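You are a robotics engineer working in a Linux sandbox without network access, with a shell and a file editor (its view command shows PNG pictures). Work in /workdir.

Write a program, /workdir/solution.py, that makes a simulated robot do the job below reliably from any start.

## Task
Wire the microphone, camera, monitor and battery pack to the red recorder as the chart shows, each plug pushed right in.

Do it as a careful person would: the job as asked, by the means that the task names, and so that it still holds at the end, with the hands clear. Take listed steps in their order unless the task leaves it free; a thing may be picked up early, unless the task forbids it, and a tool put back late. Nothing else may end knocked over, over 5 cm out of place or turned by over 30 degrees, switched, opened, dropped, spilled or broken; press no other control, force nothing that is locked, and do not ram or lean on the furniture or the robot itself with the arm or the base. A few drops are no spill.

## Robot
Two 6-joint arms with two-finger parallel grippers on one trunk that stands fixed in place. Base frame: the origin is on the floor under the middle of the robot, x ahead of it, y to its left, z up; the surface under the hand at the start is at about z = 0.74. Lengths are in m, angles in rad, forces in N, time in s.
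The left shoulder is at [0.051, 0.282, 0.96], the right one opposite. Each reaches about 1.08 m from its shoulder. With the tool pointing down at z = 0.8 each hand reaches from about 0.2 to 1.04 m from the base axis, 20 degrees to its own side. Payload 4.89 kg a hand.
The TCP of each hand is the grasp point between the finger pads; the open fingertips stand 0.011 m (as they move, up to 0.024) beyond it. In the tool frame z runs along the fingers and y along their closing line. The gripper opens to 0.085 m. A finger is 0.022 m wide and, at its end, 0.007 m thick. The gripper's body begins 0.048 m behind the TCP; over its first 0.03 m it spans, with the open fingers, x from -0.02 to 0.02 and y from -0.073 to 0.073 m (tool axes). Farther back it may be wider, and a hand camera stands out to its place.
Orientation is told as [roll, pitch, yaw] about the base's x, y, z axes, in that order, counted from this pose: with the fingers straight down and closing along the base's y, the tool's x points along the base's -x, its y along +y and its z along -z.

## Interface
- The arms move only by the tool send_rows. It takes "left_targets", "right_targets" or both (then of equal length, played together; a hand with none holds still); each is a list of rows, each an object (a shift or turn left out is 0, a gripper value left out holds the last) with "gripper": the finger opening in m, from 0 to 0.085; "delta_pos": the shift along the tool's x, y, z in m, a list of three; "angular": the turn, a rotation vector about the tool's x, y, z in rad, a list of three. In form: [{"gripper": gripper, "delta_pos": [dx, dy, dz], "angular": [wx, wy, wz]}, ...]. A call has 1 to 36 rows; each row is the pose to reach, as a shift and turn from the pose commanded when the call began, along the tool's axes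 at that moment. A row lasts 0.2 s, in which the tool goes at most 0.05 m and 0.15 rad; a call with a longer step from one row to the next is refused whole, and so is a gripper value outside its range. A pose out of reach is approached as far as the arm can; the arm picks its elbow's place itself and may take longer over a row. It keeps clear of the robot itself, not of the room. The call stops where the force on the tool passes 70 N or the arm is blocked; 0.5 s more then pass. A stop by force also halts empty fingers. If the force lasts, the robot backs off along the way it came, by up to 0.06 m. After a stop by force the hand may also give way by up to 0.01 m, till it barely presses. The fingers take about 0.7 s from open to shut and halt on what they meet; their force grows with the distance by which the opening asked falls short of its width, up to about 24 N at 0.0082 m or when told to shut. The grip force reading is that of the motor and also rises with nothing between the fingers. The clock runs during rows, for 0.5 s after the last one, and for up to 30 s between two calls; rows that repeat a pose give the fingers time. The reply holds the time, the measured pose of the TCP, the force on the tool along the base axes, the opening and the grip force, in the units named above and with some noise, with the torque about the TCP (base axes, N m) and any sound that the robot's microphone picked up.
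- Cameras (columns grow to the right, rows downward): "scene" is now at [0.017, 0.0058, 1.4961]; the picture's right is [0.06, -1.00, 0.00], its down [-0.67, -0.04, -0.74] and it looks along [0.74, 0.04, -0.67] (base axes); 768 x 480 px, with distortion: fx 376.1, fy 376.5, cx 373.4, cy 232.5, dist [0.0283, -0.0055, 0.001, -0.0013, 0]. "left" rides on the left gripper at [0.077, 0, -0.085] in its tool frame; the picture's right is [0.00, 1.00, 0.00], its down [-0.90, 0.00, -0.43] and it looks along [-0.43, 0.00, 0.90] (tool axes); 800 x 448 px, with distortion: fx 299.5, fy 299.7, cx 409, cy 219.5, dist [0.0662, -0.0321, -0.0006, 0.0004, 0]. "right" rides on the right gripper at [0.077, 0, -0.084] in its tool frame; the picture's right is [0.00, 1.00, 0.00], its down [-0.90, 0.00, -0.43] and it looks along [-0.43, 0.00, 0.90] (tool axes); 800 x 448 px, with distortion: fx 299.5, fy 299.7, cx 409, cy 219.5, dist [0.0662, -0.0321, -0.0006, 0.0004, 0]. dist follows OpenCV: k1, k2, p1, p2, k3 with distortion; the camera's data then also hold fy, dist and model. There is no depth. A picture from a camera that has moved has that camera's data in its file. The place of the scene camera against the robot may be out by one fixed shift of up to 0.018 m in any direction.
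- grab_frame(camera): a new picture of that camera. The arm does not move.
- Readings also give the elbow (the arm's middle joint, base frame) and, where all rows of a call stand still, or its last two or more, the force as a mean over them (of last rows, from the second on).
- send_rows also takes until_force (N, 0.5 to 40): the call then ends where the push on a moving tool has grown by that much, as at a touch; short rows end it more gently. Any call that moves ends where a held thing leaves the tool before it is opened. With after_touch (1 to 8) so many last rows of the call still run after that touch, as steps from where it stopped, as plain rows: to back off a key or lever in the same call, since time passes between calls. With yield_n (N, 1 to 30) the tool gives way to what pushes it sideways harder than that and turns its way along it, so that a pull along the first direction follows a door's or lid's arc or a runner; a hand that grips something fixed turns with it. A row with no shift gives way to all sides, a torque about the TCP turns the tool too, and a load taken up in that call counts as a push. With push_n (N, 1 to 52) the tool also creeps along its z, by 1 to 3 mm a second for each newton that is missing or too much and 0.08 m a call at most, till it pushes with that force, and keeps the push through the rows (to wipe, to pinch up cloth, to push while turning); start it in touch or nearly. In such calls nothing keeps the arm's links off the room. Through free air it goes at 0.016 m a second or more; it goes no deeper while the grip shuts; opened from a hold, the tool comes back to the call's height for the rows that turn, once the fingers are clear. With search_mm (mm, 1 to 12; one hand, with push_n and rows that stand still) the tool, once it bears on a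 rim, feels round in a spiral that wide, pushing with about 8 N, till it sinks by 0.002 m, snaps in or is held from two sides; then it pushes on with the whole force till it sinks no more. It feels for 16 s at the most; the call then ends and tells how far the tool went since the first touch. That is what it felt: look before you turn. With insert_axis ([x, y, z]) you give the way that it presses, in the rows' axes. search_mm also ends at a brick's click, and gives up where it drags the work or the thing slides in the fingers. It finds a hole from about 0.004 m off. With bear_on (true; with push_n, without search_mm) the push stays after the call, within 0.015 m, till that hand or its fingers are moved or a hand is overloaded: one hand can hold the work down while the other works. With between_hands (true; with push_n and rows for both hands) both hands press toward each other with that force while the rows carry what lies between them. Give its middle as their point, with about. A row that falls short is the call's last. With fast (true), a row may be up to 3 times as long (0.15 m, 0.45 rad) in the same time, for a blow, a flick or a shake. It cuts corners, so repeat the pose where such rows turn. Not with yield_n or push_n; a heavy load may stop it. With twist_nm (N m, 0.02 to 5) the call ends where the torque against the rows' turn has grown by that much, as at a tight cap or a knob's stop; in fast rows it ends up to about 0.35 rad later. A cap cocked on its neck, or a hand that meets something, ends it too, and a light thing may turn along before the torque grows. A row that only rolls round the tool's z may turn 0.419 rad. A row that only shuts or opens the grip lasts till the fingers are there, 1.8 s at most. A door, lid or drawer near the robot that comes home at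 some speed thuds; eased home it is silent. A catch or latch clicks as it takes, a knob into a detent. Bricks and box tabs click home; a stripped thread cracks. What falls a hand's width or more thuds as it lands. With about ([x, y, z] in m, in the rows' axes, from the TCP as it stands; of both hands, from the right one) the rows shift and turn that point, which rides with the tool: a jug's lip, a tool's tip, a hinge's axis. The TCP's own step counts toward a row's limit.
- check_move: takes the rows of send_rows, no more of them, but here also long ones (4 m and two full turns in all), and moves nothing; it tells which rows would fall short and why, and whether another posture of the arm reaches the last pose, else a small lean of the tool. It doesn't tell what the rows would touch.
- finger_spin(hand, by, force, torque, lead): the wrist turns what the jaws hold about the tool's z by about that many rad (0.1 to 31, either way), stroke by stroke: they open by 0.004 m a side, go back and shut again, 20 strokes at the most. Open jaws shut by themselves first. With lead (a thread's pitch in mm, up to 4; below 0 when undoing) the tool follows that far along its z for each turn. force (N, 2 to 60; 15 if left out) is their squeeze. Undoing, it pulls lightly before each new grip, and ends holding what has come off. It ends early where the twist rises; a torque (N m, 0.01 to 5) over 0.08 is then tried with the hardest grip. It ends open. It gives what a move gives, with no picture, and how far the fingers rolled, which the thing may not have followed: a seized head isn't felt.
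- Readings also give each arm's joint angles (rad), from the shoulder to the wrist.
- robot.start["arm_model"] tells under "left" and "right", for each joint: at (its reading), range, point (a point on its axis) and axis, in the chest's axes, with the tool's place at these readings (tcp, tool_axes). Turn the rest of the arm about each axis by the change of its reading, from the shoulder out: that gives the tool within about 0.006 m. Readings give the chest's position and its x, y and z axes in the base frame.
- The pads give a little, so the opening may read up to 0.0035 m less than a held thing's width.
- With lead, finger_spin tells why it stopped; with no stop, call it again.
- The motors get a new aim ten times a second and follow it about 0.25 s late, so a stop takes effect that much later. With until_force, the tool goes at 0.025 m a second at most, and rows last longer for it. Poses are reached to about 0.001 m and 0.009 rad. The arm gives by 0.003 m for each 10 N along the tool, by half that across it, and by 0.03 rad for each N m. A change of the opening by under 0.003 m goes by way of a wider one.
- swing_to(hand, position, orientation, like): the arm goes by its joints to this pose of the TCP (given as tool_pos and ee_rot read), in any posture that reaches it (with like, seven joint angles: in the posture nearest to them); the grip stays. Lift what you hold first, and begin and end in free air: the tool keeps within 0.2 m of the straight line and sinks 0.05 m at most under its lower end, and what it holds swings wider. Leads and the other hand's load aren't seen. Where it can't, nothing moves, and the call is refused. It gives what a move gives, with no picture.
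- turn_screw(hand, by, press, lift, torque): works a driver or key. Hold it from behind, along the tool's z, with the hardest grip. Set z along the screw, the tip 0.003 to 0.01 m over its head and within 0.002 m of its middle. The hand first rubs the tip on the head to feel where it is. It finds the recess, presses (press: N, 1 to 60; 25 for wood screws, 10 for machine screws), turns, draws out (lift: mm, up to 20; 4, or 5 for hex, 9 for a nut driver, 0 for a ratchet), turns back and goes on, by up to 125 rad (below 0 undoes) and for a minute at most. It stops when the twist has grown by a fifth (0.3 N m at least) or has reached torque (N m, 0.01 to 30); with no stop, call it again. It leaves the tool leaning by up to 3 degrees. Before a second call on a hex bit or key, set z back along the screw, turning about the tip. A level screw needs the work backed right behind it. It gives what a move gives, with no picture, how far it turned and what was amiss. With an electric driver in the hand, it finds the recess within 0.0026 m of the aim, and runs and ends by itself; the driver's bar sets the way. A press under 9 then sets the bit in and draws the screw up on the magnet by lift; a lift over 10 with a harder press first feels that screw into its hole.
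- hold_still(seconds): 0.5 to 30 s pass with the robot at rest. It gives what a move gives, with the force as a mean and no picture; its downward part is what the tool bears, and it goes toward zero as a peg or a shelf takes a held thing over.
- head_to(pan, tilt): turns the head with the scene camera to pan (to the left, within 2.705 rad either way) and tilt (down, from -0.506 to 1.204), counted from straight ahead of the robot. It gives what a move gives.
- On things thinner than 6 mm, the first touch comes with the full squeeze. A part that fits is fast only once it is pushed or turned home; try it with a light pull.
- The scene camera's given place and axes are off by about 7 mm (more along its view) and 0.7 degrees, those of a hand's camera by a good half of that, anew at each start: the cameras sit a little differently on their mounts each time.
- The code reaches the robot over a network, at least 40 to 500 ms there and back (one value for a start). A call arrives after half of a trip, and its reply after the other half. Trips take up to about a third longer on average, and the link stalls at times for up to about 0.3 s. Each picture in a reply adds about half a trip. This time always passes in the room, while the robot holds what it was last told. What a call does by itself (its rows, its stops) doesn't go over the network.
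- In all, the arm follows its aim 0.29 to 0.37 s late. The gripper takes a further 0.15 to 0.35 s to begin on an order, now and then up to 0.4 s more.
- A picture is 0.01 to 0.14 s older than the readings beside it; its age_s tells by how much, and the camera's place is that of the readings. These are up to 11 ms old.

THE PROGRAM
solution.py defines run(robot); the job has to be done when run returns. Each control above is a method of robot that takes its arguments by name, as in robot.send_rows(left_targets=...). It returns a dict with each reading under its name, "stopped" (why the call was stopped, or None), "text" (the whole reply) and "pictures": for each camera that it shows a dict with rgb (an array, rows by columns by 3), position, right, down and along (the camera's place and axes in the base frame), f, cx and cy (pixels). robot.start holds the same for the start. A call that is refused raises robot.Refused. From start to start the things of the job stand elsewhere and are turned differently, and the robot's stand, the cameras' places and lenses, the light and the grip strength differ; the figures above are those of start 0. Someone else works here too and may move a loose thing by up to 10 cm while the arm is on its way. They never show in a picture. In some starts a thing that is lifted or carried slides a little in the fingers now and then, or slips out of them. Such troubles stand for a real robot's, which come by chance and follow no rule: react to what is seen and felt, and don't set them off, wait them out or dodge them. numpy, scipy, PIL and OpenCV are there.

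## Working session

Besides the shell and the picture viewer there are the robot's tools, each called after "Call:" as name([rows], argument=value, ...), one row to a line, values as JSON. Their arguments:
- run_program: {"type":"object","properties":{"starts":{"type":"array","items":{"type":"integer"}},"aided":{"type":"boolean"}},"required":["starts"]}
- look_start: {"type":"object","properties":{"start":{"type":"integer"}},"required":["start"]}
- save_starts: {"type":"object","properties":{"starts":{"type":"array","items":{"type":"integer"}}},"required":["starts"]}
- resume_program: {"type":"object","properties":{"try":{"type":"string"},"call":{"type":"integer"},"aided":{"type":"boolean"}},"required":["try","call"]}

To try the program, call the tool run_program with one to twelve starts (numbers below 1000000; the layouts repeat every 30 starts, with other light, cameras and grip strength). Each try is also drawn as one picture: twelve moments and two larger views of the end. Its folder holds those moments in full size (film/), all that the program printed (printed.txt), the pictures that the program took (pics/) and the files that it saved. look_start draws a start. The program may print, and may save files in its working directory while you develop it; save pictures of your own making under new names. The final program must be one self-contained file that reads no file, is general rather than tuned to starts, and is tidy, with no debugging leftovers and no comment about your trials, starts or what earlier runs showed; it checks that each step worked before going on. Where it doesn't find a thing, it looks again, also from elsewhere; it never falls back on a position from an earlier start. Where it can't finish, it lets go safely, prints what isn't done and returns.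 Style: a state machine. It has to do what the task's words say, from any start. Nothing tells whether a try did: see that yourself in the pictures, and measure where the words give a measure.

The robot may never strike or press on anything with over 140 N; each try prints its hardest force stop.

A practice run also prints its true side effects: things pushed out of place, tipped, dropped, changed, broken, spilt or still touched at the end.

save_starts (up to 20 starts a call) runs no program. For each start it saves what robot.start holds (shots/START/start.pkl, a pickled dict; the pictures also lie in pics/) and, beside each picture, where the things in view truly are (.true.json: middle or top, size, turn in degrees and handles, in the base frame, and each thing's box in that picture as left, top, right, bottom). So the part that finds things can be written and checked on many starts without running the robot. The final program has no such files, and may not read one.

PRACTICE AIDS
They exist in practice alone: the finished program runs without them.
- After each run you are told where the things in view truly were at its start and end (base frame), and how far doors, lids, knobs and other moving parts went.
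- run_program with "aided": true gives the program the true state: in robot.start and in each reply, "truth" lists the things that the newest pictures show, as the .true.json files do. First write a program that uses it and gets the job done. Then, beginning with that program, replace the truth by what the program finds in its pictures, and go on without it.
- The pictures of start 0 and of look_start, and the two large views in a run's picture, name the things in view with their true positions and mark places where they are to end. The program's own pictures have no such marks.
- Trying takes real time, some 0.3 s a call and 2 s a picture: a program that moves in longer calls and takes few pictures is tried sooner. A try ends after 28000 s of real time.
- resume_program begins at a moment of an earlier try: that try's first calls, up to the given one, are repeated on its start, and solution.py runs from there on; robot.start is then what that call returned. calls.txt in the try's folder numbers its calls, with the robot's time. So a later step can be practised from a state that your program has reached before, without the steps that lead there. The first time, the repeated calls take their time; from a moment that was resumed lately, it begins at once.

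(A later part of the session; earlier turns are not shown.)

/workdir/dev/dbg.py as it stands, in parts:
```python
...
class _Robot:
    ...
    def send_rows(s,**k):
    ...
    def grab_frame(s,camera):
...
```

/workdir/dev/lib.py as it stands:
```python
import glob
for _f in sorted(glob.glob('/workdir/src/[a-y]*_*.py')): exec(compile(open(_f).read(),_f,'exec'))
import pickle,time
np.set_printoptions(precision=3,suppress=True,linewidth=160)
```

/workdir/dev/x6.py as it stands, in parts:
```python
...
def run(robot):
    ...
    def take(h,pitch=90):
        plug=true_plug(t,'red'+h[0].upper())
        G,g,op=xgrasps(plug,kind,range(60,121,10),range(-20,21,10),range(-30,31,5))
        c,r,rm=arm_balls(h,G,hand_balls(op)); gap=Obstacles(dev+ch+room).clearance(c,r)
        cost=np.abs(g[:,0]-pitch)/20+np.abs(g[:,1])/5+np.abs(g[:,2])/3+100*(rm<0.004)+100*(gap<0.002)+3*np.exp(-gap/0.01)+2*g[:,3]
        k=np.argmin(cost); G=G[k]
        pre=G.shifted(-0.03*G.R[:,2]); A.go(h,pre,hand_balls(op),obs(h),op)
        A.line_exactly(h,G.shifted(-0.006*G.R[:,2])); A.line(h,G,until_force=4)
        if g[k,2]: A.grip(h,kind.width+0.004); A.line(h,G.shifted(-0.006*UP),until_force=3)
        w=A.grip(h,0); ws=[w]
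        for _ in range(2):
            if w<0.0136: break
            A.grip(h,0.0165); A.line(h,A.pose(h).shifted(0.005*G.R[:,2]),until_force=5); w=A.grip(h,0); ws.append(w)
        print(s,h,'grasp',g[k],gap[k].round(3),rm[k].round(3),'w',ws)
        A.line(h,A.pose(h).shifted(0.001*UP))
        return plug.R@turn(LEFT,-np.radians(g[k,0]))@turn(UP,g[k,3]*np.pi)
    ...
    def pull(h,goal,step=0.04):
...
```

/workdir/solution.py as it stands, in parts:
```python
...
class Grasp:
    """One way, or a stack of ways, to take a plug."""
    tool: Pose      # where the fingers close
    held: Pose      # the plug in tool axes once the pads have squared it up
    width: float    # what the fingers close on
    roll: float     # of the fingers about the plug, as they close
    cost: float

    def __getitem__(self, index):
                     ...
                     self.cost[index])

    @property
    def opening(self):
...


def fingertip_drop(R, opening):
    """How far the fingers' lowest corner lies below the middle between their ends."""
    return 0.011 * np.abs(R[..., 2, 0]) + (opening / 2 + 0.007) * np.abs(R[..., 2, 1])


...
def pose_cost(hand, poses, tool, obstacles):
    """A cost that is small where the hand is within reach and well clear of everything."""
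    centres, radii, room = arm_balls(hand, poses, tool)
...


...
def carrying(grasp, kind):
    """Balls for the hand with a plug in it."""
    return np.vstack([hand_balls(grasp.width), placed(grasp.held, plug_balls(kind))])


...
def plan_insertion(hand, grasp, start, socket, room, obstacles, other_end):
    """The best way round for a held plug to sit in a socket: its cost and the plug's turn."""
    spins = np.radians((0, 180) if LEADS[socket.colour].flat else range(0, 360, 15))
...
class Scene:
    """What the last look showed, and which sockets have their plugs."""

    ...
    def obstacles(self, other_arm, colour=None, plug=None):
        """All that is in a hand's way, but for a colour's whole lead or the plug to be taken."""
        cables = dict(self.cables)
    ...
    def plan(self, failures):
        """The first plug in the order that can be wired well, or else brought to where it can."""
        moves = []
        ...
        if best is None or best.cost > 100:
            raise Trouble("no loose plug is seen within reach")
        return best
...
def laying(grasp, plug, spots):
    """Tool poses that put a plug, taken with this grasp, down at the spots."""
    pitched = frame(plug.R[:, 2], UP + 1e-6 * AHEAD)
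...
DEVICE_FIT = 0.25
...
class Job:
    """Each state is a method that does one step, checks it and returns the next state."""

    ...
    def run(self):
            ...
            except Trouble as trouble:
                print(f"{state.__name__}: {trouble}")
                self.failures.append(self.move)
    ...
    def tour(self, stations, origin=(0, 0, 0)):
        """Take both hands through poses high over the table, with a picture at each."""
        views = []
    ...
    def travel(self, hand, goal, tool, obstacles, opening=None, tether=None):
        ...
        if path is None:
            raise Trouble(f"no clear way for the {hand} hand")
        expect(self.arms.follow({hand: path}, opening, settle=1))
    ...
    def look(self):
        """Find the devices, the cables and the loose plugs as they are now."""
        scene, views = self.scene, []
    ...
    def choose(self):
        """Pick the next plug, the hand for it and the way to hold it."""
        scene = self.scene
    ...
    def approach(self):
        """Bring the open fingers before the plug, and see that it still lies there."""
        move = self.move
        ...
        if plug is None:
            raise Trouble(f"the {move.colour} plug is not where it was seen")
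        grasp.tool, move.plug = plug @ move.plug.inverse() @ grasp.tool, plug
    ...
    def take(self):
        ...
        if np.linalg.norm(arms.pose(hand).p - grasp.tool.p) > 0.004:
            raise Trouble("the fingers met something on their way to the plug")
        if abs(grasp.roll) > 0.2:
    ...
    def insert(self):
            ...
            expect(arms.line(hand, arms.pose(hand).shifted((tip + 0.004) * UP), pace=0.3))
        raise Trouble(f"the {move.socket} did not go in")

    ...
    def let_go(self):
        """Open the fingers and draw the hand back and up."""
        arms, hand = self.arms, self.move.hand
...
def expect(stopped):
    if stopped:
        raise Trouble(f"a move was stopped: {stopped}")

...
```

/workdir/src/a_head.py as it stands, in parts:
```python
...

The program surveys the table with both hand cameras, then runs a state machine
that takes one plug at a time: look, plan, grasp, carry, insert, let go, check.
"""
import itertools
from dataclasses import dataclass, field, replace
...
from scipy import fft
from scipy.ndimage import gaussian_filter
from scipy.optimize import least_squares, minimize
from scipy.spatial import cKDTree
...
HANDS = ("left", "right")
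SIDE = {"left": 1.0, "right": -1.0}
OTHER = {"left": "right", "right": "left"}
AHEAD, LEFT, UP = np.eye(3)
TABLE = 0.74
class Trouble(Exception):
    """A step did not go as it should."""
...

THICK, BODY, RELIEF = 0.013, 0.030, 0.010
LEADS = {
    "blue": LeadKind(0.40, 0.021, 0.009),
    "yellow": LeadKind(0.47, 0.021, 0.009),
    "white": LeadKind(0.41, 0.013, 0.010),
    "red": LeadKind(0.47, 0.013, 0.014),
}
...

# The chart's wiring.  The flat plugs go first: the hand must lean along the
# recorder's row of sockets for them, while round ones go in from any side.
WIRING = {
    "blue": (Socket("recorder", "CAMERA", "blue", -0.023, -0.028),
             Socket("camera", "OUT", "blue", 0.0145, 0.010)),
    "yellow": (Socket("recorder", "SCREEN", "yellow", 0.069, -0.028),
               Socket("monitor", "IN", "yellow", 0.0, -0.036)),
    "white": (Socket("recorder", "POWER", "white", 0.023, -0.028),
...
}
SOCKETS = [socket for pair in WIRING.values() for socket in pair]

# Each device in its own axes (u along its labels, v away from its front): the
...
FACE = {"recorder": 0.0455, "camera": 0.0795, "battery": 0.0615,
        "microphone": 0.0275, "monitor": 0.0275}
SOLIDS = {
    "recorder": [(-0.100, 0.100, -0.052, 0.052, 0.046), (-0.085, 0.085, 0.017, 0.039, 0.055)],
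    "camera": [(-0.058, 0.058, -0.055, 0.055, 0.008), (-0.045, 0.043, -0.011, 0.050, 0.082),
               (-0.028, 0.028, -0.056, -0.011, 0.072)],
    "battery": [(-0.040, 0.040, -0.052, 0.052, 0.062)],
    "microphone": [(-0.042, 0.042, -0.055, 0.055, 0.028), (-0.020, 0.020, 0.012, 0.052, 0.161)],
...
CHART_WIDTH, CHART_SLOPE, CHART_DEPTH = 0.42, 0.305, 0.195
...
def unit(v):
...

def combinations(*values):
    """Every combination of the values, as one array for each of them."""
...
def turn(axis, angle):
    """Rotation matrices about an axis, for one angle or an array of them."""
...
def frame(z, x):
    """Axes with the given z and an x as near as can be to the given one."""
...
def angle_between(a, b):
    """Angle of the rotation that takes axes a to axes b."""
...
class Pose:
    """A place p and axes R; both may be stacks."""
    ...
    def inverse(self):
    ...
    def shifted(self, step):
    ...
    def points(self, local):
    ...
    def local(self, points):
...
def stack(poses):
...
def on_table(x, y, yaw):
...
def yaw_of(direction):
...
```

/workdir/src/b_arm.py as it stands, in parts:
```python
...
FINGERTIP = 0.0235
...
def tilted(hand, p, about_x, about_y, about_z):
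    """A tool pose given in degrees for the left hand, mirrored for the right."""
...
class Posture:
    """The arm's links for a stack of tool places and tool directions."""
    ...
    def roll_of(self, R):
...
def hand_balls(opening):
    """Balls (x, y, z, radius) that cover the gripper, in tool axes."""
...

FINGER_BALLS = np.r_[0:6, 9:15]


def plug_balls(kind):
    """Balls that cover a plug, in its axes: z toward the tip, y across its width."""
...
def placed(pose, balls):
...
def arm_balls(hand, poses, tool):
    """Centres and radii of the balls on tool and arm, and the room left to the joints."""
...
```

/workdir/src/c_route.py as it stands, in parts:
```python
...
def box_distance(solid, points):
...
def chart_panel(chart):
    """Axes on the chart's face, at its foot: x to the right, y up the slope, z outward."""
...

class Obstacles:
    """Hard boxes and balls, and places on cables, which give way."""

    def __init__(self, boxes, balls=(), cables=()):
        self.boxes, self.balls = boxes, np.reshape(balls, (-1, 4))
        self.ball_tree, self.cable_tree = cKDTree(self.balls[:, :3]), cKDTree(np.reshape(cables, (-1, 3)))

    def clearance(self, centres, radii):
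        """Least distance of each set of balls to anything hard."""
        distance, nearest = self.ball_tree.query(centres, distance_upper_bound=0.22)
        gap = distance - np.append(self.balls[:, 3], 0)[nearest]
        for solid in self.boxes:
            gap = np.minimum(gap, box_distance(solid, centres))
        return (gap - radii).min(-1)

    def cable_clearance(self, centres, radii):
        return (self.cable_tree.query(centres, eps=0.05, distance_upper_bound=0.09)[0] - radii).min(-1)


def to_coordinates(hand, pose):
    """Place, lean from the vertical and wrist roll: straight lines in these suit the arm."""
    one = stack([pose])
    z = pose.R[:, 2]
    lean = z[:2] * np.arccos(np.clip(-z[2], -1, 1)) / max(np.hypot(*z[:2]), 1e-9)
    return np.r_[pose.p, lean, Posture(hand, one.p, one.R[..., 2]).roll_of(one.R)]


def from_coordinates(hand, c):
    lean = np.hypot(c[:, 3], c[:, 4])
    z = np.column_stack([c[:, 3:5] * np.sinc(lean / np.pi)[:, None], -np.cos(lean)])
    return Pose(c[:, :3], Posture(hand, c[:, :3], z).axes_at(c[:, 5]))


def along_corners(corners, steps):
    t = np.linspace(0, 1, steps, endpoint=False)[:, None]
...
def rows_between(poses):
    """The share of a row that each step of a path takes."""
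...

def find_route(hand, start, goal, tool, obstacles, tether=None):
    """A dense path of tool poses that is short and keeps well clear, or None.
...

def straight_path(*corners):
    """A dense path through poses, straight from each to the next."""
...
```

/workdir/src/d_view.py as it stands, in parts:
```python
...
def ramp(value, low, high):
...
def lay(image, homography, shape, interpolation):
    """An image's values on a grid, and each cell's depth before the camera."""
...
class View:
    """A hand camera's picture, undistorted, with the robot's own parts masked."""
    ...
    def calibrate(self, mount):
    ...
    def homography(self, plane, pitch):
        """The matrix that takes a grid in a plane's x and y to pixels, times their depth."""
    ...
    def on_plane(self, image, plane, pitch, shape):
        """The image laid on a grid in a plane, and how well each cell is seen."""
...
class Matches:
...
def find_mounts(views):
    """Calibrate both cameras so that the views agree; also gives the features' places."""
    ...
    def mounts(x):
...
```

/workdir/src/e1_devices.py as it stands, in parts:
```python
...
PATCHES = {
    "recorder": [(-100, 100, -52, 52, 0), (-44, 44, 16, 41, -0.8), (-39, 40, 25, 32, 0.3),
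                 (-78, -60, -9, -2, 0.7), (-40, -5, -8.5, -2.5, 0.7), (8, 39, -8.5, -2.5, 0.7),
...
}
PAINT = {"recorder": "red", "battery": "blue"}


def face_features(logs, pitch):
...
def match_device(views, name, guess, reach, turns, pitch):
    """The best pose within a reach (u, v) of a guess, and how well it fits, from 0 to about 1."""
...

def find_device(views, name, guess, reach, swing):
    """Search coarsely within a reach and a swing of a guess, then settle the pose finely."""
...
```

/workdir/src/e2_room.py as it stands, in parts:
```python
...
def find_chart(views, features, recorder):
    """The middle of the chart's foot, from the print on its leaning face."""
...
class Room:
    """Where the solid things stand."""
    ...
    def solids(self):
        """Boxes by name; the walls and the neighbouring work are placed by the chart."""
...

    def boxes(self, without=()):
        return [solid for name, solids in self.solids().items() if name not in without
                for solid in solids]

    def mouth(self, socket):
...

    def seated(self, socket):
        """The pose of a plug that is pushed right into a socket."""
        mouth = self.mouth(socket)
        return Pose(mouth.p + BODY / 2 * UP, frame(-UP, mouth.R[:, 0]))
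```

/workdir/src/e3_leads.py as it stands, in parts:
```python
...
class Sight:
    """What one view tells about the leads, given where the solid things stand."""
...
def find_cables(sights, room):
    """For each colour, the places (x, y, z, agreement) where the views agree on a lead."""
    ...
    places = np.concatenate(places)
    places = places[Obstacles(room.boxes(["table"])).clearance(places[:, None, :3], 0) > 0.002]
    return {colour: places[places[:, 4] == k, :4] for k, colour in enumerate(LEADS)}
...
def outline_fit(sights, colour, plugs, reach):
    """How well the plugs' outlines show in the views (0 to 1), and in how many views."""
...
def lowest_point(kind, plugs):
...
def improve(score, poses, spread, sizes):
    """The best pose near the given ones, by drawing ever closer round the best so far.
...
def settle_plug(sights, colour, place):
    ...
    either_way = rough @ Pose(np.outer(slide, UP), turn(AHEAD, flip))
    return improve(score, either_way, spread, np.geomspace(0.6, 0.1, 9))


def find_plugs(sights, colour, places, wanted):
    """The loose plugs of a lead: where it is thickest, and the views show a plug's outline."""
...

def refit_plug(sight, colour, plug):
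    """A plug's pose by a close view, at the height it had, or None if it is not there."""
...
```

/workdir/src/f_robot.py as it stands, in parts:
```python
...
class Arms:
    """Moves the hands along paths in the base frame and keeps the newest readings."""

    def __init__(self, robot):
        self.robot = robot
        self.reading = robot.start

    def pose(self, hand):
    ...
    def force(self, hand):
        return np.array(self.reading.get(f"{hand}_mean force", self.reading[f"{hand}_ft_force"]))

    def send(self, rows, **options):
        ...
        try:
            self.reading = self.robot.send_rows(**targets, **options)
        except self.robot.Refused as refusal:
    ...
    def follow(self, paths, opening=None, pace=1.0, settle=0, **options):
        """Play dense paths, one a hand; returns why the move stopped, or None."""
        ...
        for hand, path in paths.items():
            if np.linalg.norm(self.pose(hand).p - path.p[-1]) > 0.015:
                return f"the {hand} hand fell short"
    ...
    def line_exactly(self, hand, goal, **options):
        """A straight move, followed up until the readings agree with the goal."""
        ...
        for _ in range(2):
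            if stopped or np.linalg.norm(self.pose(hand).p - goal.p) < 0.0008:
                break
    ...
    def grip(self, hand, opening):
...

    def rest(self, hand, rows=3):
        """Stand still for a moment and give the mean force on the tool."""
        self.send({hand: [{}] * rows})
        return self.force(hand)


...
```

View /workdir/view/a.png

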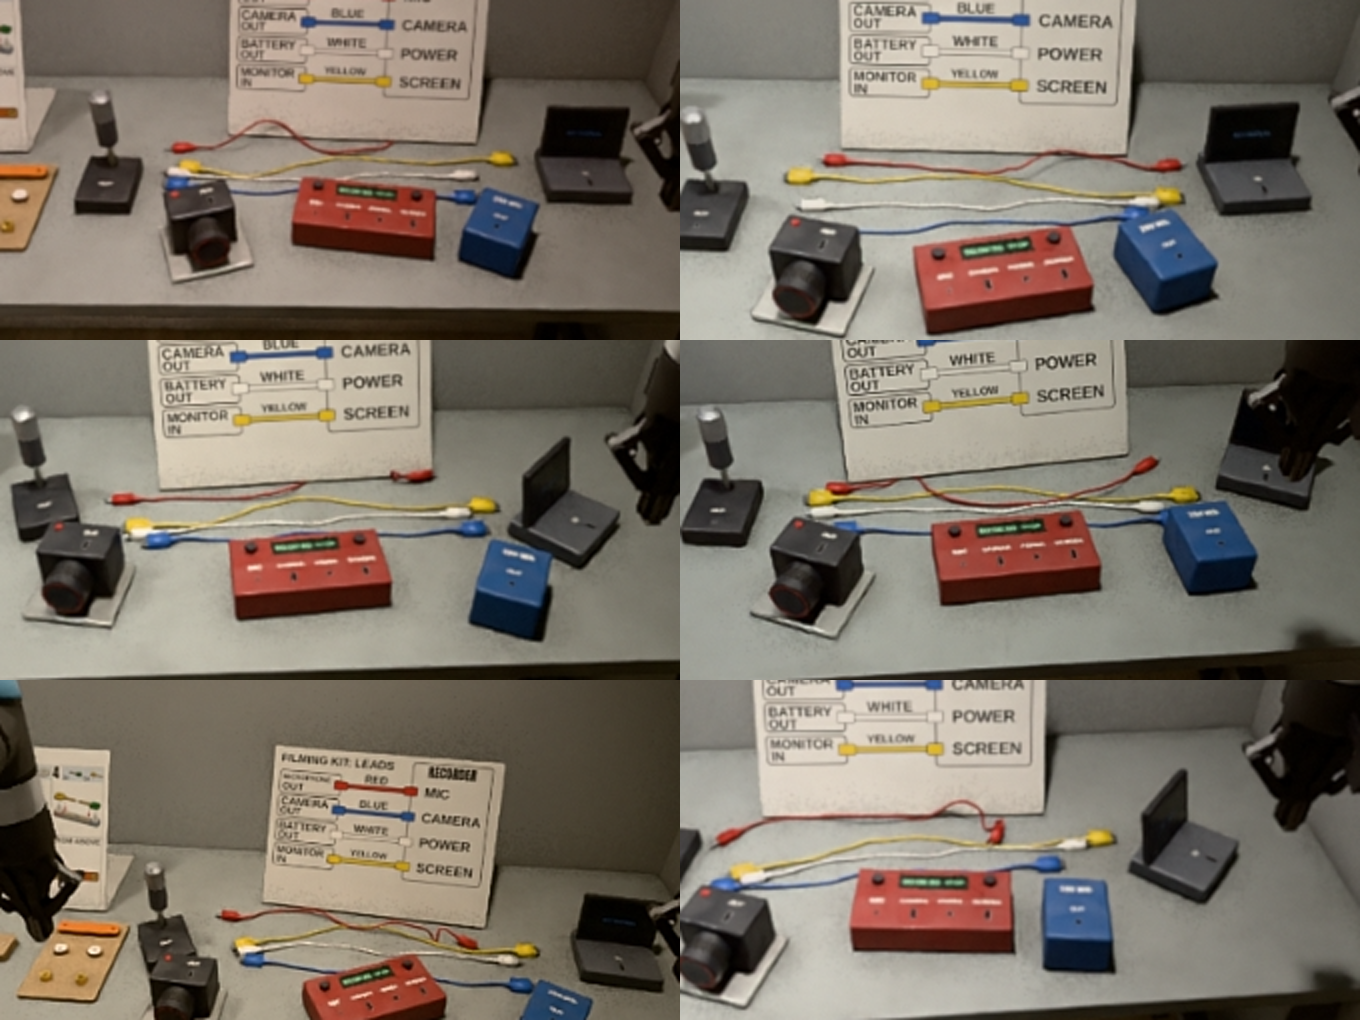

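```bash
cd /workdir; cp -r src dev/src_old; python3 - <<'E'
import re
def sub(f,a,b):
    s=open(f).read(); assert s.count(a)==1,(f,a,s.count(a)); open(f,'w').write(s.replace(a,b))
f='src/a_head.py'
sub(f,'''The program surveys the table with both hand cameras, then runs a state machine
that takes one plug at a time: look, plan, grasp, carry, insert, let go, check.
''','''The program surveys the table with both hand cameras, then runs a state machine
that takes one plug at a time: look, choose, take, aim, insert, let go, look again.
A lead that is caught under the chart or a device is first drawn out with both hands.
''')
sub(f,'import gaussian_filter\n','import gaussian_filter, maximum_filter1d\n')
sub(f,'least_squares, minimize','least_squares')
sub(f,'THICK, BODY, RELIEF = 0.013, 0.030, 0.010\n','THICK, BODY = 0.013, 0.030   # of every plug\nCABLE = 0.006\n')
sub(f,'''# The chart's wiring.  The flat plugs go first: the hand must lean along the
# recorder's row of sockets for them, while round ones go in from any side.
''','''# The chart's wiring.
''')
sub(f,'''SOCKETS = [socket for pair in WIRING.values() for socket in pair]
''','''# The recorder's flat plugs go first, as the hand must lean along its row of sockets
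# for them, and the leads in front before those behind, so that none has to cross an arch.
SOCKETS = [WIRING[colour][end] for colour, end in (
    ("blue", 0), ("blue", 1), ("yellow", 0), ("white", 0),
    ("white", 1), ("yellow", 1), ("red", 0), ("red", 1))]
''')
sub(f,'''def combinations(*values):''','''def level(v):
    return np.asarray(v) * [1, 1, 0]


def distance(a, b):
    return np.linalg.norm(a - b, axis=-1)


def combinations(*values):''')

f='src/b_arm.py'
sub(f,'''FINGER_BALLS = np.r_[0:6, 9:15]
''','''def finger_balls(opening):
    return hand_balls(opening)[np.r_[0:6, 9:15]]


def body_balls(opening):
    return np.delete(hand_balls(opening), np.r_[0:6, 9:15], 0)
''')
s=open(f).read().rstrip('\n')+'''


def arm_at(hand, pose, tool):
    centres, radii, _ = arm_balls(hand, stack([pose]), tool)
    return np.column_stack([centres[0], radii])


'''
open(f,'w').write(s)

f='src/c_route.py'
s=open(f).read()
a=s.index('class Obstacles'); b=s.index('def to_coordinates')
s=s[:a]+'''class Obstacles:
    """The table, hard boxes and balls, and places on cables, which give way."""

    def __init__(self, boxes, balls=(), cables=()):
        self.boxes, self.balls = boxes, np.reshape(balls, (-1, 4))
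        self.ball_tree = cKDTree(self.balls[:, :3])
        self.cable_tree = cKDTree(np.reshape(cables, (-1, 3)))

    def clearance(self, centres, radii, table=True):
        """Least distance of each set of balls to anything hard."""
        gap, nearest = self.ball_tree.query(centres, distance_upper_bound=0.22)
        gap -= np.append(self.balls[:, 3], 0)[nearest]
        for solid in self.boxes:
            gap = np.minimum(gap, box_distance(solid, centres))
        if table:
            gap = np.minimum(gap, centres[..., 2] - TABLE)
        return (gap - radii).min(-1)

    def cable_clearance(self, centres, radii):
        gap, _ = self.cable_tree.query(centres, eps=0.05, distance_upper_bound=0.09)
        return (gap - radii).min(-1)


def nearness(gap, scale):
    """A cost that is 1 at a touch and grows e-fold for each scale nearer."""
    return np.exp(np.minimum(-gap / scale, 10))


def pressing(gap, scale):
    """A cost that fades before a touch and grows by 1 for each scale beyond it."""
    return np.logaddexp(0, -gap / scale)


'''+s[b:]
a=s.index('def find_route'); b=s.index('def straight_path')
s=s[:a]+'''def find_route(hand, start, goal, tool, obstacles, rng, tether=None):
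    """A dense path of tool poses that is short and keeps well clear, or None.

    A tether (place, length) keeps the fingertips within a cable's length of a place.
    """
    a, b = to_coordinates(hand, start), to_coordinates(hand, goal)
    centres, radii, room = arm_balls(hand, stack([start, goal]), tool)
    least_gap = min(0.004, obstacles.clearance(centres, radii).min() - 0.001)
    least_room = min(0, room[0] - 0.001)

    def judge(vias, steps):
        ends = np.broadcast_to(a, (len(vias), 1, 6)), np.broadcast_to(b, (len(vias), 1, 6))
        c = along_corners(np.concatenate([ends[0], vias, ends[1]], 1), steps)
        poses = from_coordinates(hand, c.reshape(-1, 6))
        centres, radii, room = arm_balls(hand, poses, tool)
        gap = obstacles.clearance(centres, radii)
        barred = (gap < least_gap) | (room < least_room)
        pain = 40 * nearness(gap, 0.008) + 30 * nearness(room, 0.002) + 200 * barred
        pain += 30 * pressing(obstacles.cable_clearance(centres, radii), 0.01)
        if tether:
            tips = poses.p + FINGERTIP * poses.R[..., 2]
            pain += 3000 * np.maximum(distance(tips, tether[0]) - tether[1], 0)
        shape = c.shape[:2]
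        poses = Pose(poses.p.reshape(*shape, 3), poses.R.reshape(*shape, 3, 3))
        pain = pain.reshape(shape)
        cost = np.sum(rows_between(poses) * (1 + np.maximum(pain[:, 1:], pain[:, :-1])), 1)
        return cost, barred.reshape(shape).any(1), poses

    def ways_out(end, pose, other):
        back, rise, share = rng.uniform(0, (0.14, 0.2, 0.4), (70, 3)).T[..., None] * (
            rng.random((3, 70, 1)) < 0.7)
        return end + np.r_[UP, 0, 0, 0] * rise - np.r_[pose.R[:, 2], 0, 0, 0] * back + share * (other - end)

    spread = np.array([0.04, 0.04, 0.04, 0.2, 0.2, 0.2]) + 0.1 * np.abs(b - a)
    for _ in range(3):
        vias = np.stack([ways_out(a, start, b), ways_out(b, goal, a)], 1)
        for size in (1, 0.8, 0.5, 0.3):
            best = vias[np.argsort(judge(vias, 11)[0])[:6]]
            steps = size * spread * rng.standard_normal((36, 2, 6)) * (rng.random((36, 2, 6)) < 0.5)
            vias = np.concatenate([best, np.tile(best, (6, 1, 1)) + steps])
        cost, barred, paths = judge(vias[np.argsort(judge(vias, 11)[0])[:4]], 60)
        if not barred.all():
            return paths[np.argmin(np.where(barred, np.inf, cost))]
    return None


'''+s[b:]
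open(f,'w').write(s)

f='src/e1_devices.py'
s=open(f).read(); s=s[:s.index('def find_device')]+'''def find_device(views, name, guess, reach):
    """Search coarsely within a reach (u, v) of a guess, then settle the pose finely."""
    pose, _ = match_device(views, name, guess, reach, np.linspace(-0.9, 0.9, 37), 0.002)
    return match_device(views, name, pose, (0.005, 0.005), np.linspace(-0.06, 0.06, 9), 0.0006)


def locate(views, name, guess, reach):
    pose, fit = find_device(views, name, guess, reach)
    if fit < DEVICE_FIT:
        raise Trouble(f"the {name} was not found")
    return pose


'''
s=s.replace('PAINT = {"recorder": "red", "battery": "blue"}\n','PAINT = {"recorder": "red", "battery": "blue"}\nDEVICE_FIT = 0.18\n')
open(f,'w').write(s)

f='src/e2_room.py'
sub(f,'''    def boxes(self, without=()):
        return [solid for name, solids in self.solids().items() if name not in without
                for solid in solids]
''','''    def boxes(self):
        """All that stands above the table."""
        return [solid for name, solids in self.solids().items() if name != "table" for solid in solids]
''')
sub(f,'''    def seated(self, socket):
        """The pose of a plug that is pushed right into a socket."""
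        mouth = self.mouth(socket)
        return Pose(mouth.p + BODY / 2 * UP, frame(-UP, mouth.R[:, 0]))''','''    def seated(self, socket, spin=0.0):
        """The pose of a plug that is pushed right into a socket, turned about its own axis."""
        mouth = self.mouth(socket)
        R = frame(-UP, mouth.R[:, 0]) @ turn(UP, spin)
        return Pose(np.broadcast_to(mouth.p + BODY / 2 * UP, R.shape[:-1]), R)''')

f='src/e3_leads.py'
sub(f,'Obstacles(room.boxes(["table"])).clearance(places[:, None, :3], 0) > 0.002','Obstacles(room.boxes()).clearance(places[:, None, :3], 0, table=False) > 0.002')
sub(f,'''    return improve(score, either_way, spread, np.geomspace(0.6, 0.1, 9))
''','''    plug = improve(score, either_way, spread, np.geomspace(0.6, 0.1, 9))
    height = lowest_point(kind, plug) - TABLE
    return plug.shifted(-height * UP) if height < 0.0035 else plug
''')
s=open(f).read(); s=s[:s.index('def refit_plug')]+'''def confirm_plug(sight, colour, plug):
    """A plug's pose, corrected sideways by a close view, or None if it is not there."""
    sideways, best = unit(np.cross(UP, plug.R[:, 2]) + 1e-6 * LEFT), plug
    for size in (1, 0.3):
        shift, yaw = size * combinations(np.linspace(-0.005, 0.005, 11), np.linspace(-0.12, 0.12, 7))
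        plugs = Pose(best.p + np.outer(shift, sideways), turn(UP, yaw) @ best.R)
        best = plugs[np.argmax(outline_fit([sight], colour, plugs, 0.001 + 0.002 * size)[0])]
    (fit,), (seen,) = outline_fit([sight], colour, stack([best]), 0.0018)
    if seen < 0.7:
        return plug
    return best if fit > 0.38 else None


def trace_cable(places, plug):
    """Poses along the cable behind a plug, with z toward the plug."""
    line = list(plug.points([(0, 0, -0.015), (0, 0, -0.03)]))
    for _ in range(6):
        near = places[distance(places, line[-1] + 0.016 * unit(line[-1] - line[-2])) < 0.011]
        if not len(near):
            break
        x, y, z = near.mean(0)
        line.append(np.array([x, y, z if z > TABLE + 0.01 else TABLE + CABLE / 2]))
    return [Pose(here, frame(before - after, UP)) for before, here, after in zip(line[1:], line[2:], line[3:])]


'''
open(f,'w').write(s)

f='src/f_robot.py'
sub(f,'''    """Moves the hands along paths in the base frame and keeps the newest readings."""

    def __init__(self, robot):
        self.robot = robot
        self.reading = robot.start
''','''    """Moves the hands along paths in the base frame, and keeps the readings and sounds."""

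    def __init__(self, robot):
        self.robot, self.reading = robot, robot.start
        self.snaps = self.pops = 0   # a plug snaps as it goes home and pops as it comes loose

    def listen(self, reply):
        heard = str(reply.get("heard"))
        self.snaps += heard.count("snap")
        self.pops += heard.count("pop")
        return reply

    def picture(self, hand):
        return self.listen(self.robot.grab_frame(camera=hand))["pictures"][hand]
''')
sub(f,'''        return np.array(self.reading.get(f"{hand}_mean force", self.reading[f"{hand}_ft_force"]))''','''        return np.linalg.norm(self.reading[f"{hand}_ft_force"])''')
sub(f,'self.reading = self.robot.send_rows(**targets, **options)','self.reading = self.listen(self.robot.send_rows(**targets, **options))')
sub(f,'''    def rest(self, hand, rows=3):
        """Stand still for a moment and give the mean force on the tool."""
        self.send({hand: [{}] * rows})
        return self.force(hand)
''','''    def shift(self, hand, step, **options):
        return self.line(hand, self.pose(hand).shifted(step), **options)

    def feel_down(self, hand, push, search):
        """Press what is held straight down, feeling round for a hole; tells whether it snapped in."""
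        snaps = self.snaps
        self.send({hand: [{}] * 5}, push_n=push, search_mm=search,
                  insert_axis=(self.pose(hand).R.T @ -UP).tolist())
        return self.snaps > snaps
''')
sub(f,'''            if np.linalg.norm(self.pose(hand).p - path.p[-1]) > 0.015:''','''            if distance(self.pose(hand).p, path.p[-1]) > 0.015:''')
sub(f,'''np.linalg.norm(self.pose(hand).p - goal.p) < 0.0008''','''distance(self.pose(hand).p, goal.p) < 0.0008''')
E
cat > src/g1_plan.py <<'E'
# ----------------------------------------------------------------------- grasps

HOVER, STAND_OFF = 0.07, 0.035
HOPELESS = 100
# The pitch is the angle from the plug's axis to the fingers.  A plug that is to be
# wired must sit square in the pads, and the hand must clear the socket's device.
FOR_WIRING = dict(pitches=range(25, 66, 10), yaws=(-10, 0, 10), rolls=(-7, 0, 7), flips=(0,))
FOR_SHIFTING = dict(pitches=range(40, 131, 10), yaws=(-20, -10, 0, 10, 20),
                    rolls=range(-30, 31, 6), flips=(0, 1))
FOR_PINCHING = dict(pitches=range(60, 121, 15), yaws=(-15, 0, 15), rolls=(-10, 0, 10), flips=(0, 1))


@dataclass
class Grasp:
    """One way, or a stack of ways, to take a plug."""
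    tool: Pose      # where the fingers close
    held: Pose      # the plug in tool axes once the pads have squared it up
    width: float    # what the fingers close on
    opening: float  # of the fingers before that
    roll: float     # of the fingers about the plug, as they close
    cost: float

    def __getitem__(self, index):
        return Grasp(*(value[index] for value in vars(self).values()))

    def best(self):
        return self[np.argmin(self.cost)]


def fingertip_drop(R, opening):
    """How far the fingers' lowest corner lies below the middle between their ends."""
    return 0.011 * np.abs(R[..., 2, 0]) + (opening / 2 + 0.007) * np.abs(R[..., 2, 1])


def pose_cost(hand, poses, tool, obstacles):
    """A cost that is small where the hand is within reach and well clear of everything."""
    centres, radii, room = arm_balls(hand, poses, tool)
    gap = obstacles.clearance(centres, radii)
    return (4 * nearness(gap, 0.006) + 4 * nearness(room, 0.004) + HOPELESS * ((gap < 0) | (room < 0.002))
            + 4 * pressing(obstacles.cable_clearance(centres, radii), 0.008))


def grasp_options(hand, plug, widths, obstacles, best_pitch, pitches, yaws, rolls, flips):
    """Grasps across a plug, whose widths are given along its y and its x."""
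    quarter, *angles, flip = combinations(range(4), pitches, yaws, rolls, flips)
    sides = plug.R @ turn(UP, quarter * np.pi / 2)
    usable = (sides[:, 2, 0] > -0.3) & (np.abs(sides[:, 2, 1]) < 0.75)
    quarter, flip, sides = quarter[usable], flip[usable], sides[usable]
    pitch, yaw, roll = np.radians(angles)[:, usable]
    leaning = turn(LEFT, -pitch) @ turn(UP, flip * np.pi)
    R = sides @ turn(AHEAD, yaw) @ turn(UP, roll) @ leaning
    width = np.where(quarter % 2, widths[1], widths[0])
    opening = width + 0.009 + 0.002 * np.round((0.02 * np.abs(yaw) + 0.008 * np.abs(roll)) / 0.002)
    tips = plug.p + (sides @ np.column_stack([0.011 * np.abs(np.cos(pitch)) - 0.0055, 0 * pitch,
                                              0.003 * np.cos(pitch)])[..., None])[..., 0]
    lift = np.maximum(TABLE + 0.001 + fingertip_drop(R, opening) - tips[:, 2], 0)
    tool = Pose(tips + np.outer(lift, UP) - FINGERTIP * R[..., 2], R)
    centre = (tool.inverse() @ plug).p * [1, 0, 1]
    held = Pose(centre, np.swapaxes(leaning, 1, 2) @ turn(UP, -quarter * np.pi / 2))
    cost = (np.abs(np.degrees(pitch) - best_pitch) / 12 + (yaw / 0.13) ** 2 + (roll / 0.13) ** 2
            + HOPELESS * (lift > 0.013) + flip)
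    for size in np.unique(opening):
        these = opening == size
        fingers = np.vstack([finger_balls(size) - [0, 0, back, 0] for back in (0, 0.007, 0.02)])
        fingers = tool[these].points(fingers[:, :3]), fingers[:, 3]
        gap = obstacles.clearance(*fingers, table=False)
        cost[these] += 30 * nearness(gap, 0.0015) + HOPELESS * (gap < 0)
        cost[these] += 8 / (1 + 1 / nearness(np.minimum(obstacles.cable_clearance(*fingers), 0.03), 0.0015))
        cost[these] += pose_cost(hand, tool[these], body_balls(size), obstacles)
        cost[these] += pose_cost(hand, tool[these].shifted(-STAND_OFF * R[these, :, 2]),
                                 hand_balls(size), obstacles) / 4
    return Grasp(tool, held, width, opening, roll, cost)


def pinch_options(hand, plug, cable, obstacles):
    """For each of some places on the cable behind a plug, the best grasp on the cable there."""
    grasps = [grasp_options(hand, place, (CABLE, CABLE), obstacles, 90, **FOR_PINCHING).best()
              for place in trace_cable(cable, plug)]
    return [replace(grasp, held=grasp.tool.inverse() @ plug,
                    cost=grasp.cost + 6 + 50 * distance(grasp.tool.p, plug.p)) for grasp in grasps]


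def carrying(grasp, kind):
    """Balls for the hand with a plug in it."""
    return np.vstack([hand_balls(grasp.width), placed(grasp.held, plug_balls(kind))])


def wrist_roll(hand, poses):
    return Posture(hand, poses.p, poses.R[..., 2]).roll_of(poses.R)


def plan_insertion(hand, grasp, socket, room, obstacles, other_end):
    """The best way round for a held plug to sit in a socket: its cost and the plug's turn."""
    spins = np.radians((0, 180) if LEADS[socket.colour].flat else range(0, 360, 15))
    tool = room.seated(socket, spins) @ grasp.held.inverse()
    opening = grasp.width + 0.009
    fingers = tool.points(finger_balls(opening)[:, :3]), finger_balls(opening)[:, 3]
    cost = pose_cost(hand, tool, body_balls(opening), obstacles)
    cost += 4 * nearness(obstacles.clearance(*fingers), 0.002)
    cost += pose_cost(hand, tool.shifted(HOVER * UP), hand_balls(opening), obstacles) / 2
    cost += 0.6 * np.abs(wrist_roll(hand, tool) - wrist_roll(hand, stack([grasp.tool])))
    # The cable should fall away from the hand, not over it.
    away = unit(level(other_end - room.mouth(socket).p))
    cost += 3 * ramp(-unit(level(tool.R[..., 2])) @ away, -0.5, 1) ** 2
    return cost.min(), spins[np.argmin(cost)]


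def laying(grasp, plug, spots):
    """Tool poses that put a plug, taken with this grasp, down at the spots."""
    R = spots.R @ frame(plug.R[:, 2], UP + 1e-6 * AHEAD).T @ grasp.tool.R
    tool = Pose(spots.p - (R @ grasp.held.p[:, None])[..., 0], R)
    tips = tool.p + FINGERTIP * R[..., 2]
    lift = np.maximum(TABLE + 0.002 + fingertip_drop(R, grasp.opening) - tips[..., 2], 0.001)
    return tool.shifted(lift[..., None] * UP)


E
cat > src/g2_scene.py <<'E'
# --------------------------------------------------------------------- planning

# A pose of the left hand (x, y, z, then degrees about x, y and z); the right mirrors it.
PARK = (0.58, 0.36, 1.03, 0, 0, 0)


def station(hand, values, origin=(0, 0, 0)):
    return tilted(hand, values[:3], *values[3:]).shifted(origin)


def parked_arm(hand):
    return arm_at(hand, station(hand, PARK), hand_balls(0))


@dataclass
class Move:
    """What a hand is to do with a plug: put it in a socket, or else lay it down at a spot."""
    hand: str
    colour: str
    plug: Pose
    grasp: Grasp
    cost: float = 0.0
    socket: Socket = None
    spin: float = 0.0
    spot: Pose = None

    def likeness(self, other):
        """0 for another plug or purpose, 1 for the same, and 2 if the grasp is the same too."""
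        if (self.colour != other.colour or (self.socket is None) != (other.socket is None)
                or distance(self.plug.p, other.plug.p) > 0.12):
            return 0
        return 1 + int(angle_between(self.grasp.tool.R, other.grasp.tool.R) < 0.15)


def cheapest(moves):
    return min(moves, key=lambda move: move.cost, default=None)


def least_cost(moves):
    return min((move.cost for move in moves), default=np.inf)


@dataclass
class Scene:
    """What the last look showed, and which sockets have their plugs."""
    room: Room
    plugged: dict = field(default_factory=dict)   # by socket, the turn of its plug
    doubted: list = field(default_factory=list)   # sockets whose plugs may have come loose
    cables: dict = field(default_factory=dict)    # by colour, places on the lead
    loose: dict = field(default_factory=dict)     # by colour, poses of the loose plugs

    def open_sockets(self, colour=None):
        return [socket for socket in SOCKETS
                if socket not in self.plugged and colour in (None, socket.colour)]

    def other_end(self, colour, plug):
        ends = [self.room.seated(socket) for socket in WIRING[colour] if socket in self.plugged]
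        ends = [end.p for end in ends + self.loose[colour] if distance(end.p, plug.p) > 0.012]
        return ends[0] if ends else plug.p - 0.3 * plug.R[:, 2]

    def obstacles(self, other_arm, colour=None, plug=None):
        """All that is in a hand's way, but for a colour's whole lead or the plug to be taken."""
        def counts(its_colour, places, reach):
            if its_colour != colour:
                return np.ones(np.shape(places)[:-1], bool)
            return distance(places, plug.p) > reach if plug else np.zeros(np.shape(places)[:-1], bool)

        balls = [other_arm + [0, 0, 0, 0.025]]
        stem = [(0, 0, z, CABLE / 2) for z in (-0.028, -0.036, -0.044)]
        for socket, spin in self.plugged.items():
            seated = self.room.seated(socket, spin)
            if not plug or distance(seated.p, plug.p) > 0.012:
                balls.append(placed(seated, np.vstack([plug_balls(LEADS[socket.colour]), stem])))
        balls += [placed(other, plug_balls(LEADS[its_colour])) for its_colour in LEADS
                  for other in self.loose[its_colour] if counts(its_colour, other.p, 0.012)]
        cables = [places[counts(its_colour, places, 0.13)] for its_colour, places in self.cables.items()]
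        return Obstacles(self.room.boxes(), np.vstack(balls), np.vstack(cables))

    # ---- keeping up with what is seen

    def update(self, sights, pops):
        """Find the cables and loose plugs anew; gives how many plugs have left their sockets."""
        before = len(self.plugged)
        for colour, places in find_cables(sights, self.room).items():
            self.cables[colour] = places[places[:, 3] > 0.7, :3]
            filled = [socket for socket in WIRING[colour] if socket in self.plugged]
            empty = [socket for socket in filled if not self.shows_plug(socket)]
            for socket in set(filled) - set(empty):
                places = places[distance(places[:, :3], self.room.seated(socket).p) > 0.04]
            wanted = 2 - len(filled)
            plugs = find_plugs(sights, colour, places, wanted + len(empty))
            if pops or len(plugs) > wanted:
                self.plugged = {key: spin for key, spin in self.plugged.items() if key not in empty}
            self.loose[colour] = plugs[:len(self.open_sockets(colour))]
        return before - len(self.plugged)

    def shows_plug(self, socket):
        """Whether a lead of the right colour is seen to rise from a socket."""
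        x, y, z = (self.cables[socket.colour] - self.room.seated(socket).p).T
        return np.any((z > -0.005) & (z < 0.08) & (np.hypot(x, y) < 0.008 + 0.35 * z))

    def all_seen(self):
        return all(len(self.loose[colour]) == len(self.open_sockets(colour)) for colour in LEADS)

    def guess_lead(self, move):
        """Until the next look, take a lead that was just moved to arch to its other end."""
        colour = move.colour
        self.cables[colour] = np.zeros((0, 3))
        if move.socket in self.plugged:
            others = [socket for socket in WIRING[colour] if socket != move.socket]
            a = self.room.seated(move.socket).p
            b = self.room.seated(others[0]).p if others[0] in self.plugged else self.other_end(colour, move.plug)
            rise = 0.15 if others[0] in self.plugged else 0.03
            t = np.linspace(0.05, 0.95, 40)[:, None]
            self.cables[colour] = a + t * t * (3 - 2 * t) * (b - a) + 3 * t * (1 - t) * (
                (1 - t) * 0.15 + t * rise) * UP
        self.loose[colour] = []

    # ---- choosing the next move

    def tasks(self):
        """The open sockets in their order, each with the loose plug that is meant for it."""
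        meant = {}
        for colour, (recorder, device) in WIRING.items():
            sockets, place = self.open_sockets(colour), self.room.mouth(device).p
            plugs = sorted(self.loose[colour], key=lambda plug: -distance(plug.p, place))
            if len(plugs) < len(sockets):
                sockets = sorted(sockets, key=lambda socket: sum(
                    distance(plug.p, self.room.mouth(socket).p) for plug in plugs))
            meant.update(zip(sockets, plugs))
        return [(socket, meant[socket]) for socket in SOCKETS if socket in meant]

    def plan(self, history):
        """The first plug in the order that can be wired well, or else brought to where it can."""
        def priced(moves, delay):
            for move in moves:
                move.cost += delay + 3 * sum(move.likeness(earlier) ** 1.3 for earlier in history)
            return moves

        moves, waiting = [], self.open_sockets()
        flat_waits = any(socket.device == "recorder" and LEADS[socket.colour].flat for socket in waiting)
        for socket, plug in self.tasks():
            crowds = flat_waits and socket.device == "recorder" and not LEADS[socket.colour].flat
            delay = 8 * waiting.index(socket) + 15 * (socket.colour != waiting[0].colour) + 30 * crowds
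            if delay < least_cost(moves):
                moves += priced(self.plan_wiring(plug, socket), delay)
            if delay + 20 < least_cost(moves):
                moves += priced(self.plan_shifts(plug, socket), delay)
        if least_cost(moves) > 2 * HOPELESS:
            raise Trouble("no loose plug is seen within reach")
        return cheapest(moves)

    def grasps(self, hand, colour, plug, other_arm, best_pitch, options):
        return grasp_options(hand, plug, (LEADS[colour].width, THICK),
                             self.obstacles(other_arm, colour, plug), best_pitch, **options)

    def plan_wiring(self, plug, socket):
        """Moves that take a plug straight to its socket."""
        colour, moves = socket.colour, []
        for hand in HANDS:
            other_arm = parked_arm(OTHER[hand])
            grasps = self.grasps(hand, colour, plug, other_arm, 45, FOR_WIRING)
            obstacles, other_end = self.obstacles(other_arm, colour), self.other_end(colour, plug)
            insertions = {}
            for k in np.flatnonzero(grasps.cost < 50)[np.argsort(grasps.cost[grasps.cost < 50])]:
                grasp = grasps[k]
                way = tuple(grasp.held.R.round(2).flat)
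                if way not in insertions:
                    insertions[way] = plan_insertion(hand, grasp, socket, self.room, obstacles, other_end)
                cost, spin = insertions[way]
                if cost < HOPELESS:
                    moves.append(Move(hand, colour, plug, grasp, grasp.cost + cost, socket, spin))
        return moves

    def plan_press(self, socket):
        """A move that takes hold of a plug in its socket, to push it home again, or None."""
        plug = self.room.seated(socket, self.plugged[socket])
        grasps = {hand: self.grasps(hand, socket.colour, plug, parked_arm(OTHER[hand]), 45, FOR_WIRING).best()
                  for hand in HANDS}
        return cheapest(Move(hand, socket.colour, plug, grasp, grasp.cost, socket, self.plugged[socket])
                        for hand, grasp in grasps.items() if grasp.cost < 50)

    def plan_shifts(self, plug, socket):
        """Moves that lay a plug, taken by its body or its cable, where it can be wired from."""
        colour, moves = socket.colour, []
        for hand in HANDS:
            other_arm = parked_arm(OTHER[hand])
            grasps = [self.grasps(hand, colour, plug, other_arm, 80, FOR_SHIFTING).best()]
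            if grasps[0].cost > 8:
                grasps += pinch_options(hand, plug, self.cables[colour],
                                        self.obstacles(other_arm, colour, plug))
            moves += [Move(hand, colour, plug, grasp, grasp.cost) for grasp in grasps if grasp.cost < 60]
        moves = sorted(moves, key=lambda move: move.cost)[:2]
        for move in moves:
            cost, move.spot = self.best_spot(move, socket)
            move.cost = 12 + 0.7 * move.cost + cost
        return [move for move in moves if move.cost < HOPELESS]

    def best_spot(self, move, socket):
        """Where to lay a plug so that it is easy to wire from there, and the cost of doing both."""
        colour, plug, kind = move.colour, move.plug, LEADS[move.colour]
        around = self.obstacles(parked_arm(OTHER[move.hand]), colour)
        other_end = self.other_end(colour, plug)
        dx, dy, swing = combinations(np.arange(-0.2, 0.21, 0.02), np.arange(-0.21, 0.22, 0.03),
                                     np.radians(range(-100, 101, 20)))
        spots = Pose(np.column_stack([plug.p[0] + dx, plug.p[1] + dy, TABLE + THICK / 2 + 0 * dx]),
                     turn(UP, yaw_of(plug.R[:, 2]) + swing) @ frame(AHEAD, UP))
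        span = distance(spots.p, other_end)
        cost = 15 * np.hypot(dx, dy) + 0.5 * np.abs(swing)
        cost += HOPELESS * (distance(spots.p, plug.p) + 0.06 * np.abs(swing) < 0.025)
        # The cable is springy: the plug stays put if it points away from the other end, well out.
        cost += 3 * (1 - np.sum(spots.R[..., 2] * unit(level(spots.p - other_end)), 1))
        cost += 15 * np.maximum(0.7 * kind.length - span, 0)
        cost += 200 * np.maximum(span - max(kind.length - 0.07, distance(plug.p, other_end)), 0)
        margin = spots.points([(0, 0, z) for z in (-0.04, -0.015, 0.015)]), 0.02
        cost += 4 * nearness(around.clearance(*margin, table=False), 0.006)
        cost += 2 * pressing(around.cable_clearance(*margin), 0.005)
        cost += HOPELESS * (spots.p[:, 0] < self.room.chart.p[0] - 0.3)
        few = np.argsort(cost)[:400]
        spots, cost = spots[few], cost[few]
        body = body_balls(kind.width + 0.009)
        cost += pose_cost(move.hand, laying(move.grasp, plug, spots), body, around)
        retake = spots @ Pose(np.array([0.019, 0, -0.0145]), turn(LEFT, -np.pi / 4))
        rough = np.minimum(*(pose_cost(hand, retake.shifted(0.015 * AHEAD), body,
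                                       self.obstacles(parked_arm(OTHER[hand]), colour)) for hand in HANDS))
        few = np.argsort(cost + rough)[:6]
        others = [other for other in self.loose[colour] if distance(other.p, plug.p) > 0.012]
        later = replace(self, cables={**self.cables, colour: np.zeros((0, 3))},
                        loose={**self.loose, colour: others})
        totals = [cost[k] + min(least_cost(later.plan_wiring(spots[k], socket)), HOPELESS) for k in few]
        return min(totals), spots[few[np.argmin(totals)]]


E
cat > src/g3_snags.py <<'E'
# ------------------------------------------------------ leads that are caught

# Ways for a held plug: ahead and outward from a snag's origin, height over the table,
# and the plug's heading in degrees from outward round toward the robot.
ROUND_CHART = [(-0.015, 0.25, 0, 25), (-0.032, 0.225, 0, 70), (-0.034, 0.195, 0, 105),
               (-0.032, 0.16, 0, 125), (-0.03, 0.12, 0.01, 135), (-0.03, 0.07, 0.01, 135),
               (-0.03, 0.2, 0.004, 40)]
OUT_OF_CHART = [(-0.015, 0.25, 0.002, 15), (-0.03, 0.242, 0.016, 30), (-0.07, 0.20, 0.02, 70),
                (-0.11, 0.14, 0.035, 80), (-0.16, 0.07, 0.07, 80), (-0.24, 0.02, 0.09, 85),
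                (-0.34, 0, 0.10, 90), (-0.46, 0, 0.10, 90)]
OUT_OF_DEVICE = [(0.01, 0.075, 0.016, -35), (0.06, 0.045, 0.02, -65), (0.09, 0, 0.04, -85),
                 (0.09, -0.06, 0.12, -90), (0.07, -0.12, 0.20, -90), (0.05, -0.16, 0.28, -90)]


@dataclass
class Snag:
    """A lead that is caught under a thing: one hand holds the thing, the other draws the lead out."""
    colour: str
    thing: str
    hand: str            # that pulls
    plug: Pose
    origin: Pose
    way: list
    holds: np.ndarray    # places at which the thing may be held, the best first
    press: float         # how far the holding hand goes on after its touch
    far_plug: Pose = None   # the other end, if it must first be led round the chart's corner


def ends_of(plugs):
    return dict(zip(HANDS, sorted(plugs, key=lambda plug: -plug.p[1])))


def device_snags(scene):
    """Leads that lie straight, and yet across a device's footprint."""
    for colour, plugs in scene.loose.items():
        if len(plugs) < 2 or distance(plugs[0].p, plugs[1].p) < LEADS[colour].length + 0.02:
            continue
        ends = ends_of(plugs)
        line = np.linspace(ends["left"].p, ends["right"].p, 100)
        for name, pose in scene.room.devices.items():
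            _, half_u, _, half_v, _ = SOLIDS[name][0]
            u, v, _ = pose.local(line).T
            under = np.minimum(half_u - np.abs(u), half_v - np.abs(v))
            if under.max() > 0.012:
                depth = (half_v - v)[under > 0]
                hand = "left" if depth[0] > depth[-1] else "right"
                corner = pose.points([(-SIDE[hand] * half_u, half_v, 0)])[0]
                origin = Pose(corner, pose.R @ turn(UP, np.pi / 2))
                yield Snag(colour, name, hand, ends[hand], origin, OUT_OF_DEVICE,
                           pose.points([(0, 0.012 - half_v, FACE[name])]), 0.004)


def chart_snags(scene, sights):
    """Leads with an end at the chart's foot and a stretch that is not seen in front of it."""
    chart, half = scene.room.chart, CHART_WIDTH / 2
    strip, shape = chart @ Pose(np.array([-half, -0.12, 0.002]), np.eye(3)), (420, 124)
    u = 0.001 * np.arange(shape[0]) - half
    for colour, plugs in scene.loose.items():
        if len(plugs) < 2 or max(chart.local(plug.p)[1] for plug in plugs) < -0.012:
            continue
        tints, weights = 0, 1e-3
        for sight in sights:
            laid, weight = sight.view.on_plane(sight.tints[colour], strip, 0.001, shape)
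            free, depth = lay(sight.depth, sight.view.homography(strip, 0.001), shape, cv2.INTER_NEAREST)
            tints, weights = tints + laid * weight * (depth < free), weights + weight * (depth < free)
        ends = ends_of(plugs)
        left, right = (chart.local(ends[hand].p)[0] for hand in HANDS)
        hidden = u[((tints / weights).max(0) < 0.6) & (u > left + 0.02) & (u < right - 0.02)]
        if len(hidden) < 25:
            continue
        margins = {"left": half + hidden[3], "right": half - hidden[-4]}
        both = max(margins.values()) < 0.045
        hand = "left" if both else min(margins, key=margins.get)
        holds = chart_panel(chart).points([(SIDE[hand] * across, 0.04, 0)
                                           for across in np.arange(-0.03, 0.13, 0.015)])
        yield Snag(colour, "chart", hand, ends[hand], chart @ Pose(np.zeros(3), turn(UP, np.pi / 2)),
                   OUT_OF_CHART, holds, 0.0, ends[OTHER[hand]] if both else None)


def plan_hold(hand, places, obstacles):
    """A pose for the shut fingers on one of the places, leaning away from the other hand."""
    rank, lean, bearing, roll = combinations(range(len(places)), np.radians(range(30, 61, 5)),
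                                             np.radians(range(-30, 61, 10)), np.arange(4) * np.pi / 2)
    z = np.column_stack([np.sin(lean) * np.cos(bearing), -SIDE[hand] * np.sin(lean) * np.sin(bearing),
                         -np.cos(lean)])
    poses = Pose(places[np.int32(rank)] - FINGERTIP * z, frame(z, -AHEAD) @ turn(UP, roll))
    cost = 0.3 * rank + z[:, 2] + np.abs(z[:, 1] + 0.3 * SIDE[hand])
    cost += pose_cost(hand, poses, body_balls(0), obstacles)
    cost += HOPELESS * (arm_balls(hand, poses.shifted(0.015 * z), body_balls(0))[2] < 0.003)
    if cost.min() > HOPELESS:
        raise Trouble(f"the {hand} hand finds no place to hold")
    return poses[np.argmin(cost)]


def waypoint(move, origin, point, obstacles, last):
    """A tool pose that has the held plug at a point of a way, leaning no more than it must."""
    ahead, out, height, heading = point
    side = SIDE[move.hand]
    swing = yaw_of(origin.R[:, 0]) + side * np.radians(90 + heading) - yaw_of(move.plug.R[:, 2])
    x, y, yaw = np.radians(combinations(range(-48, 49, 6), range(-48, 49, 6), range(-90, 91, 15)))
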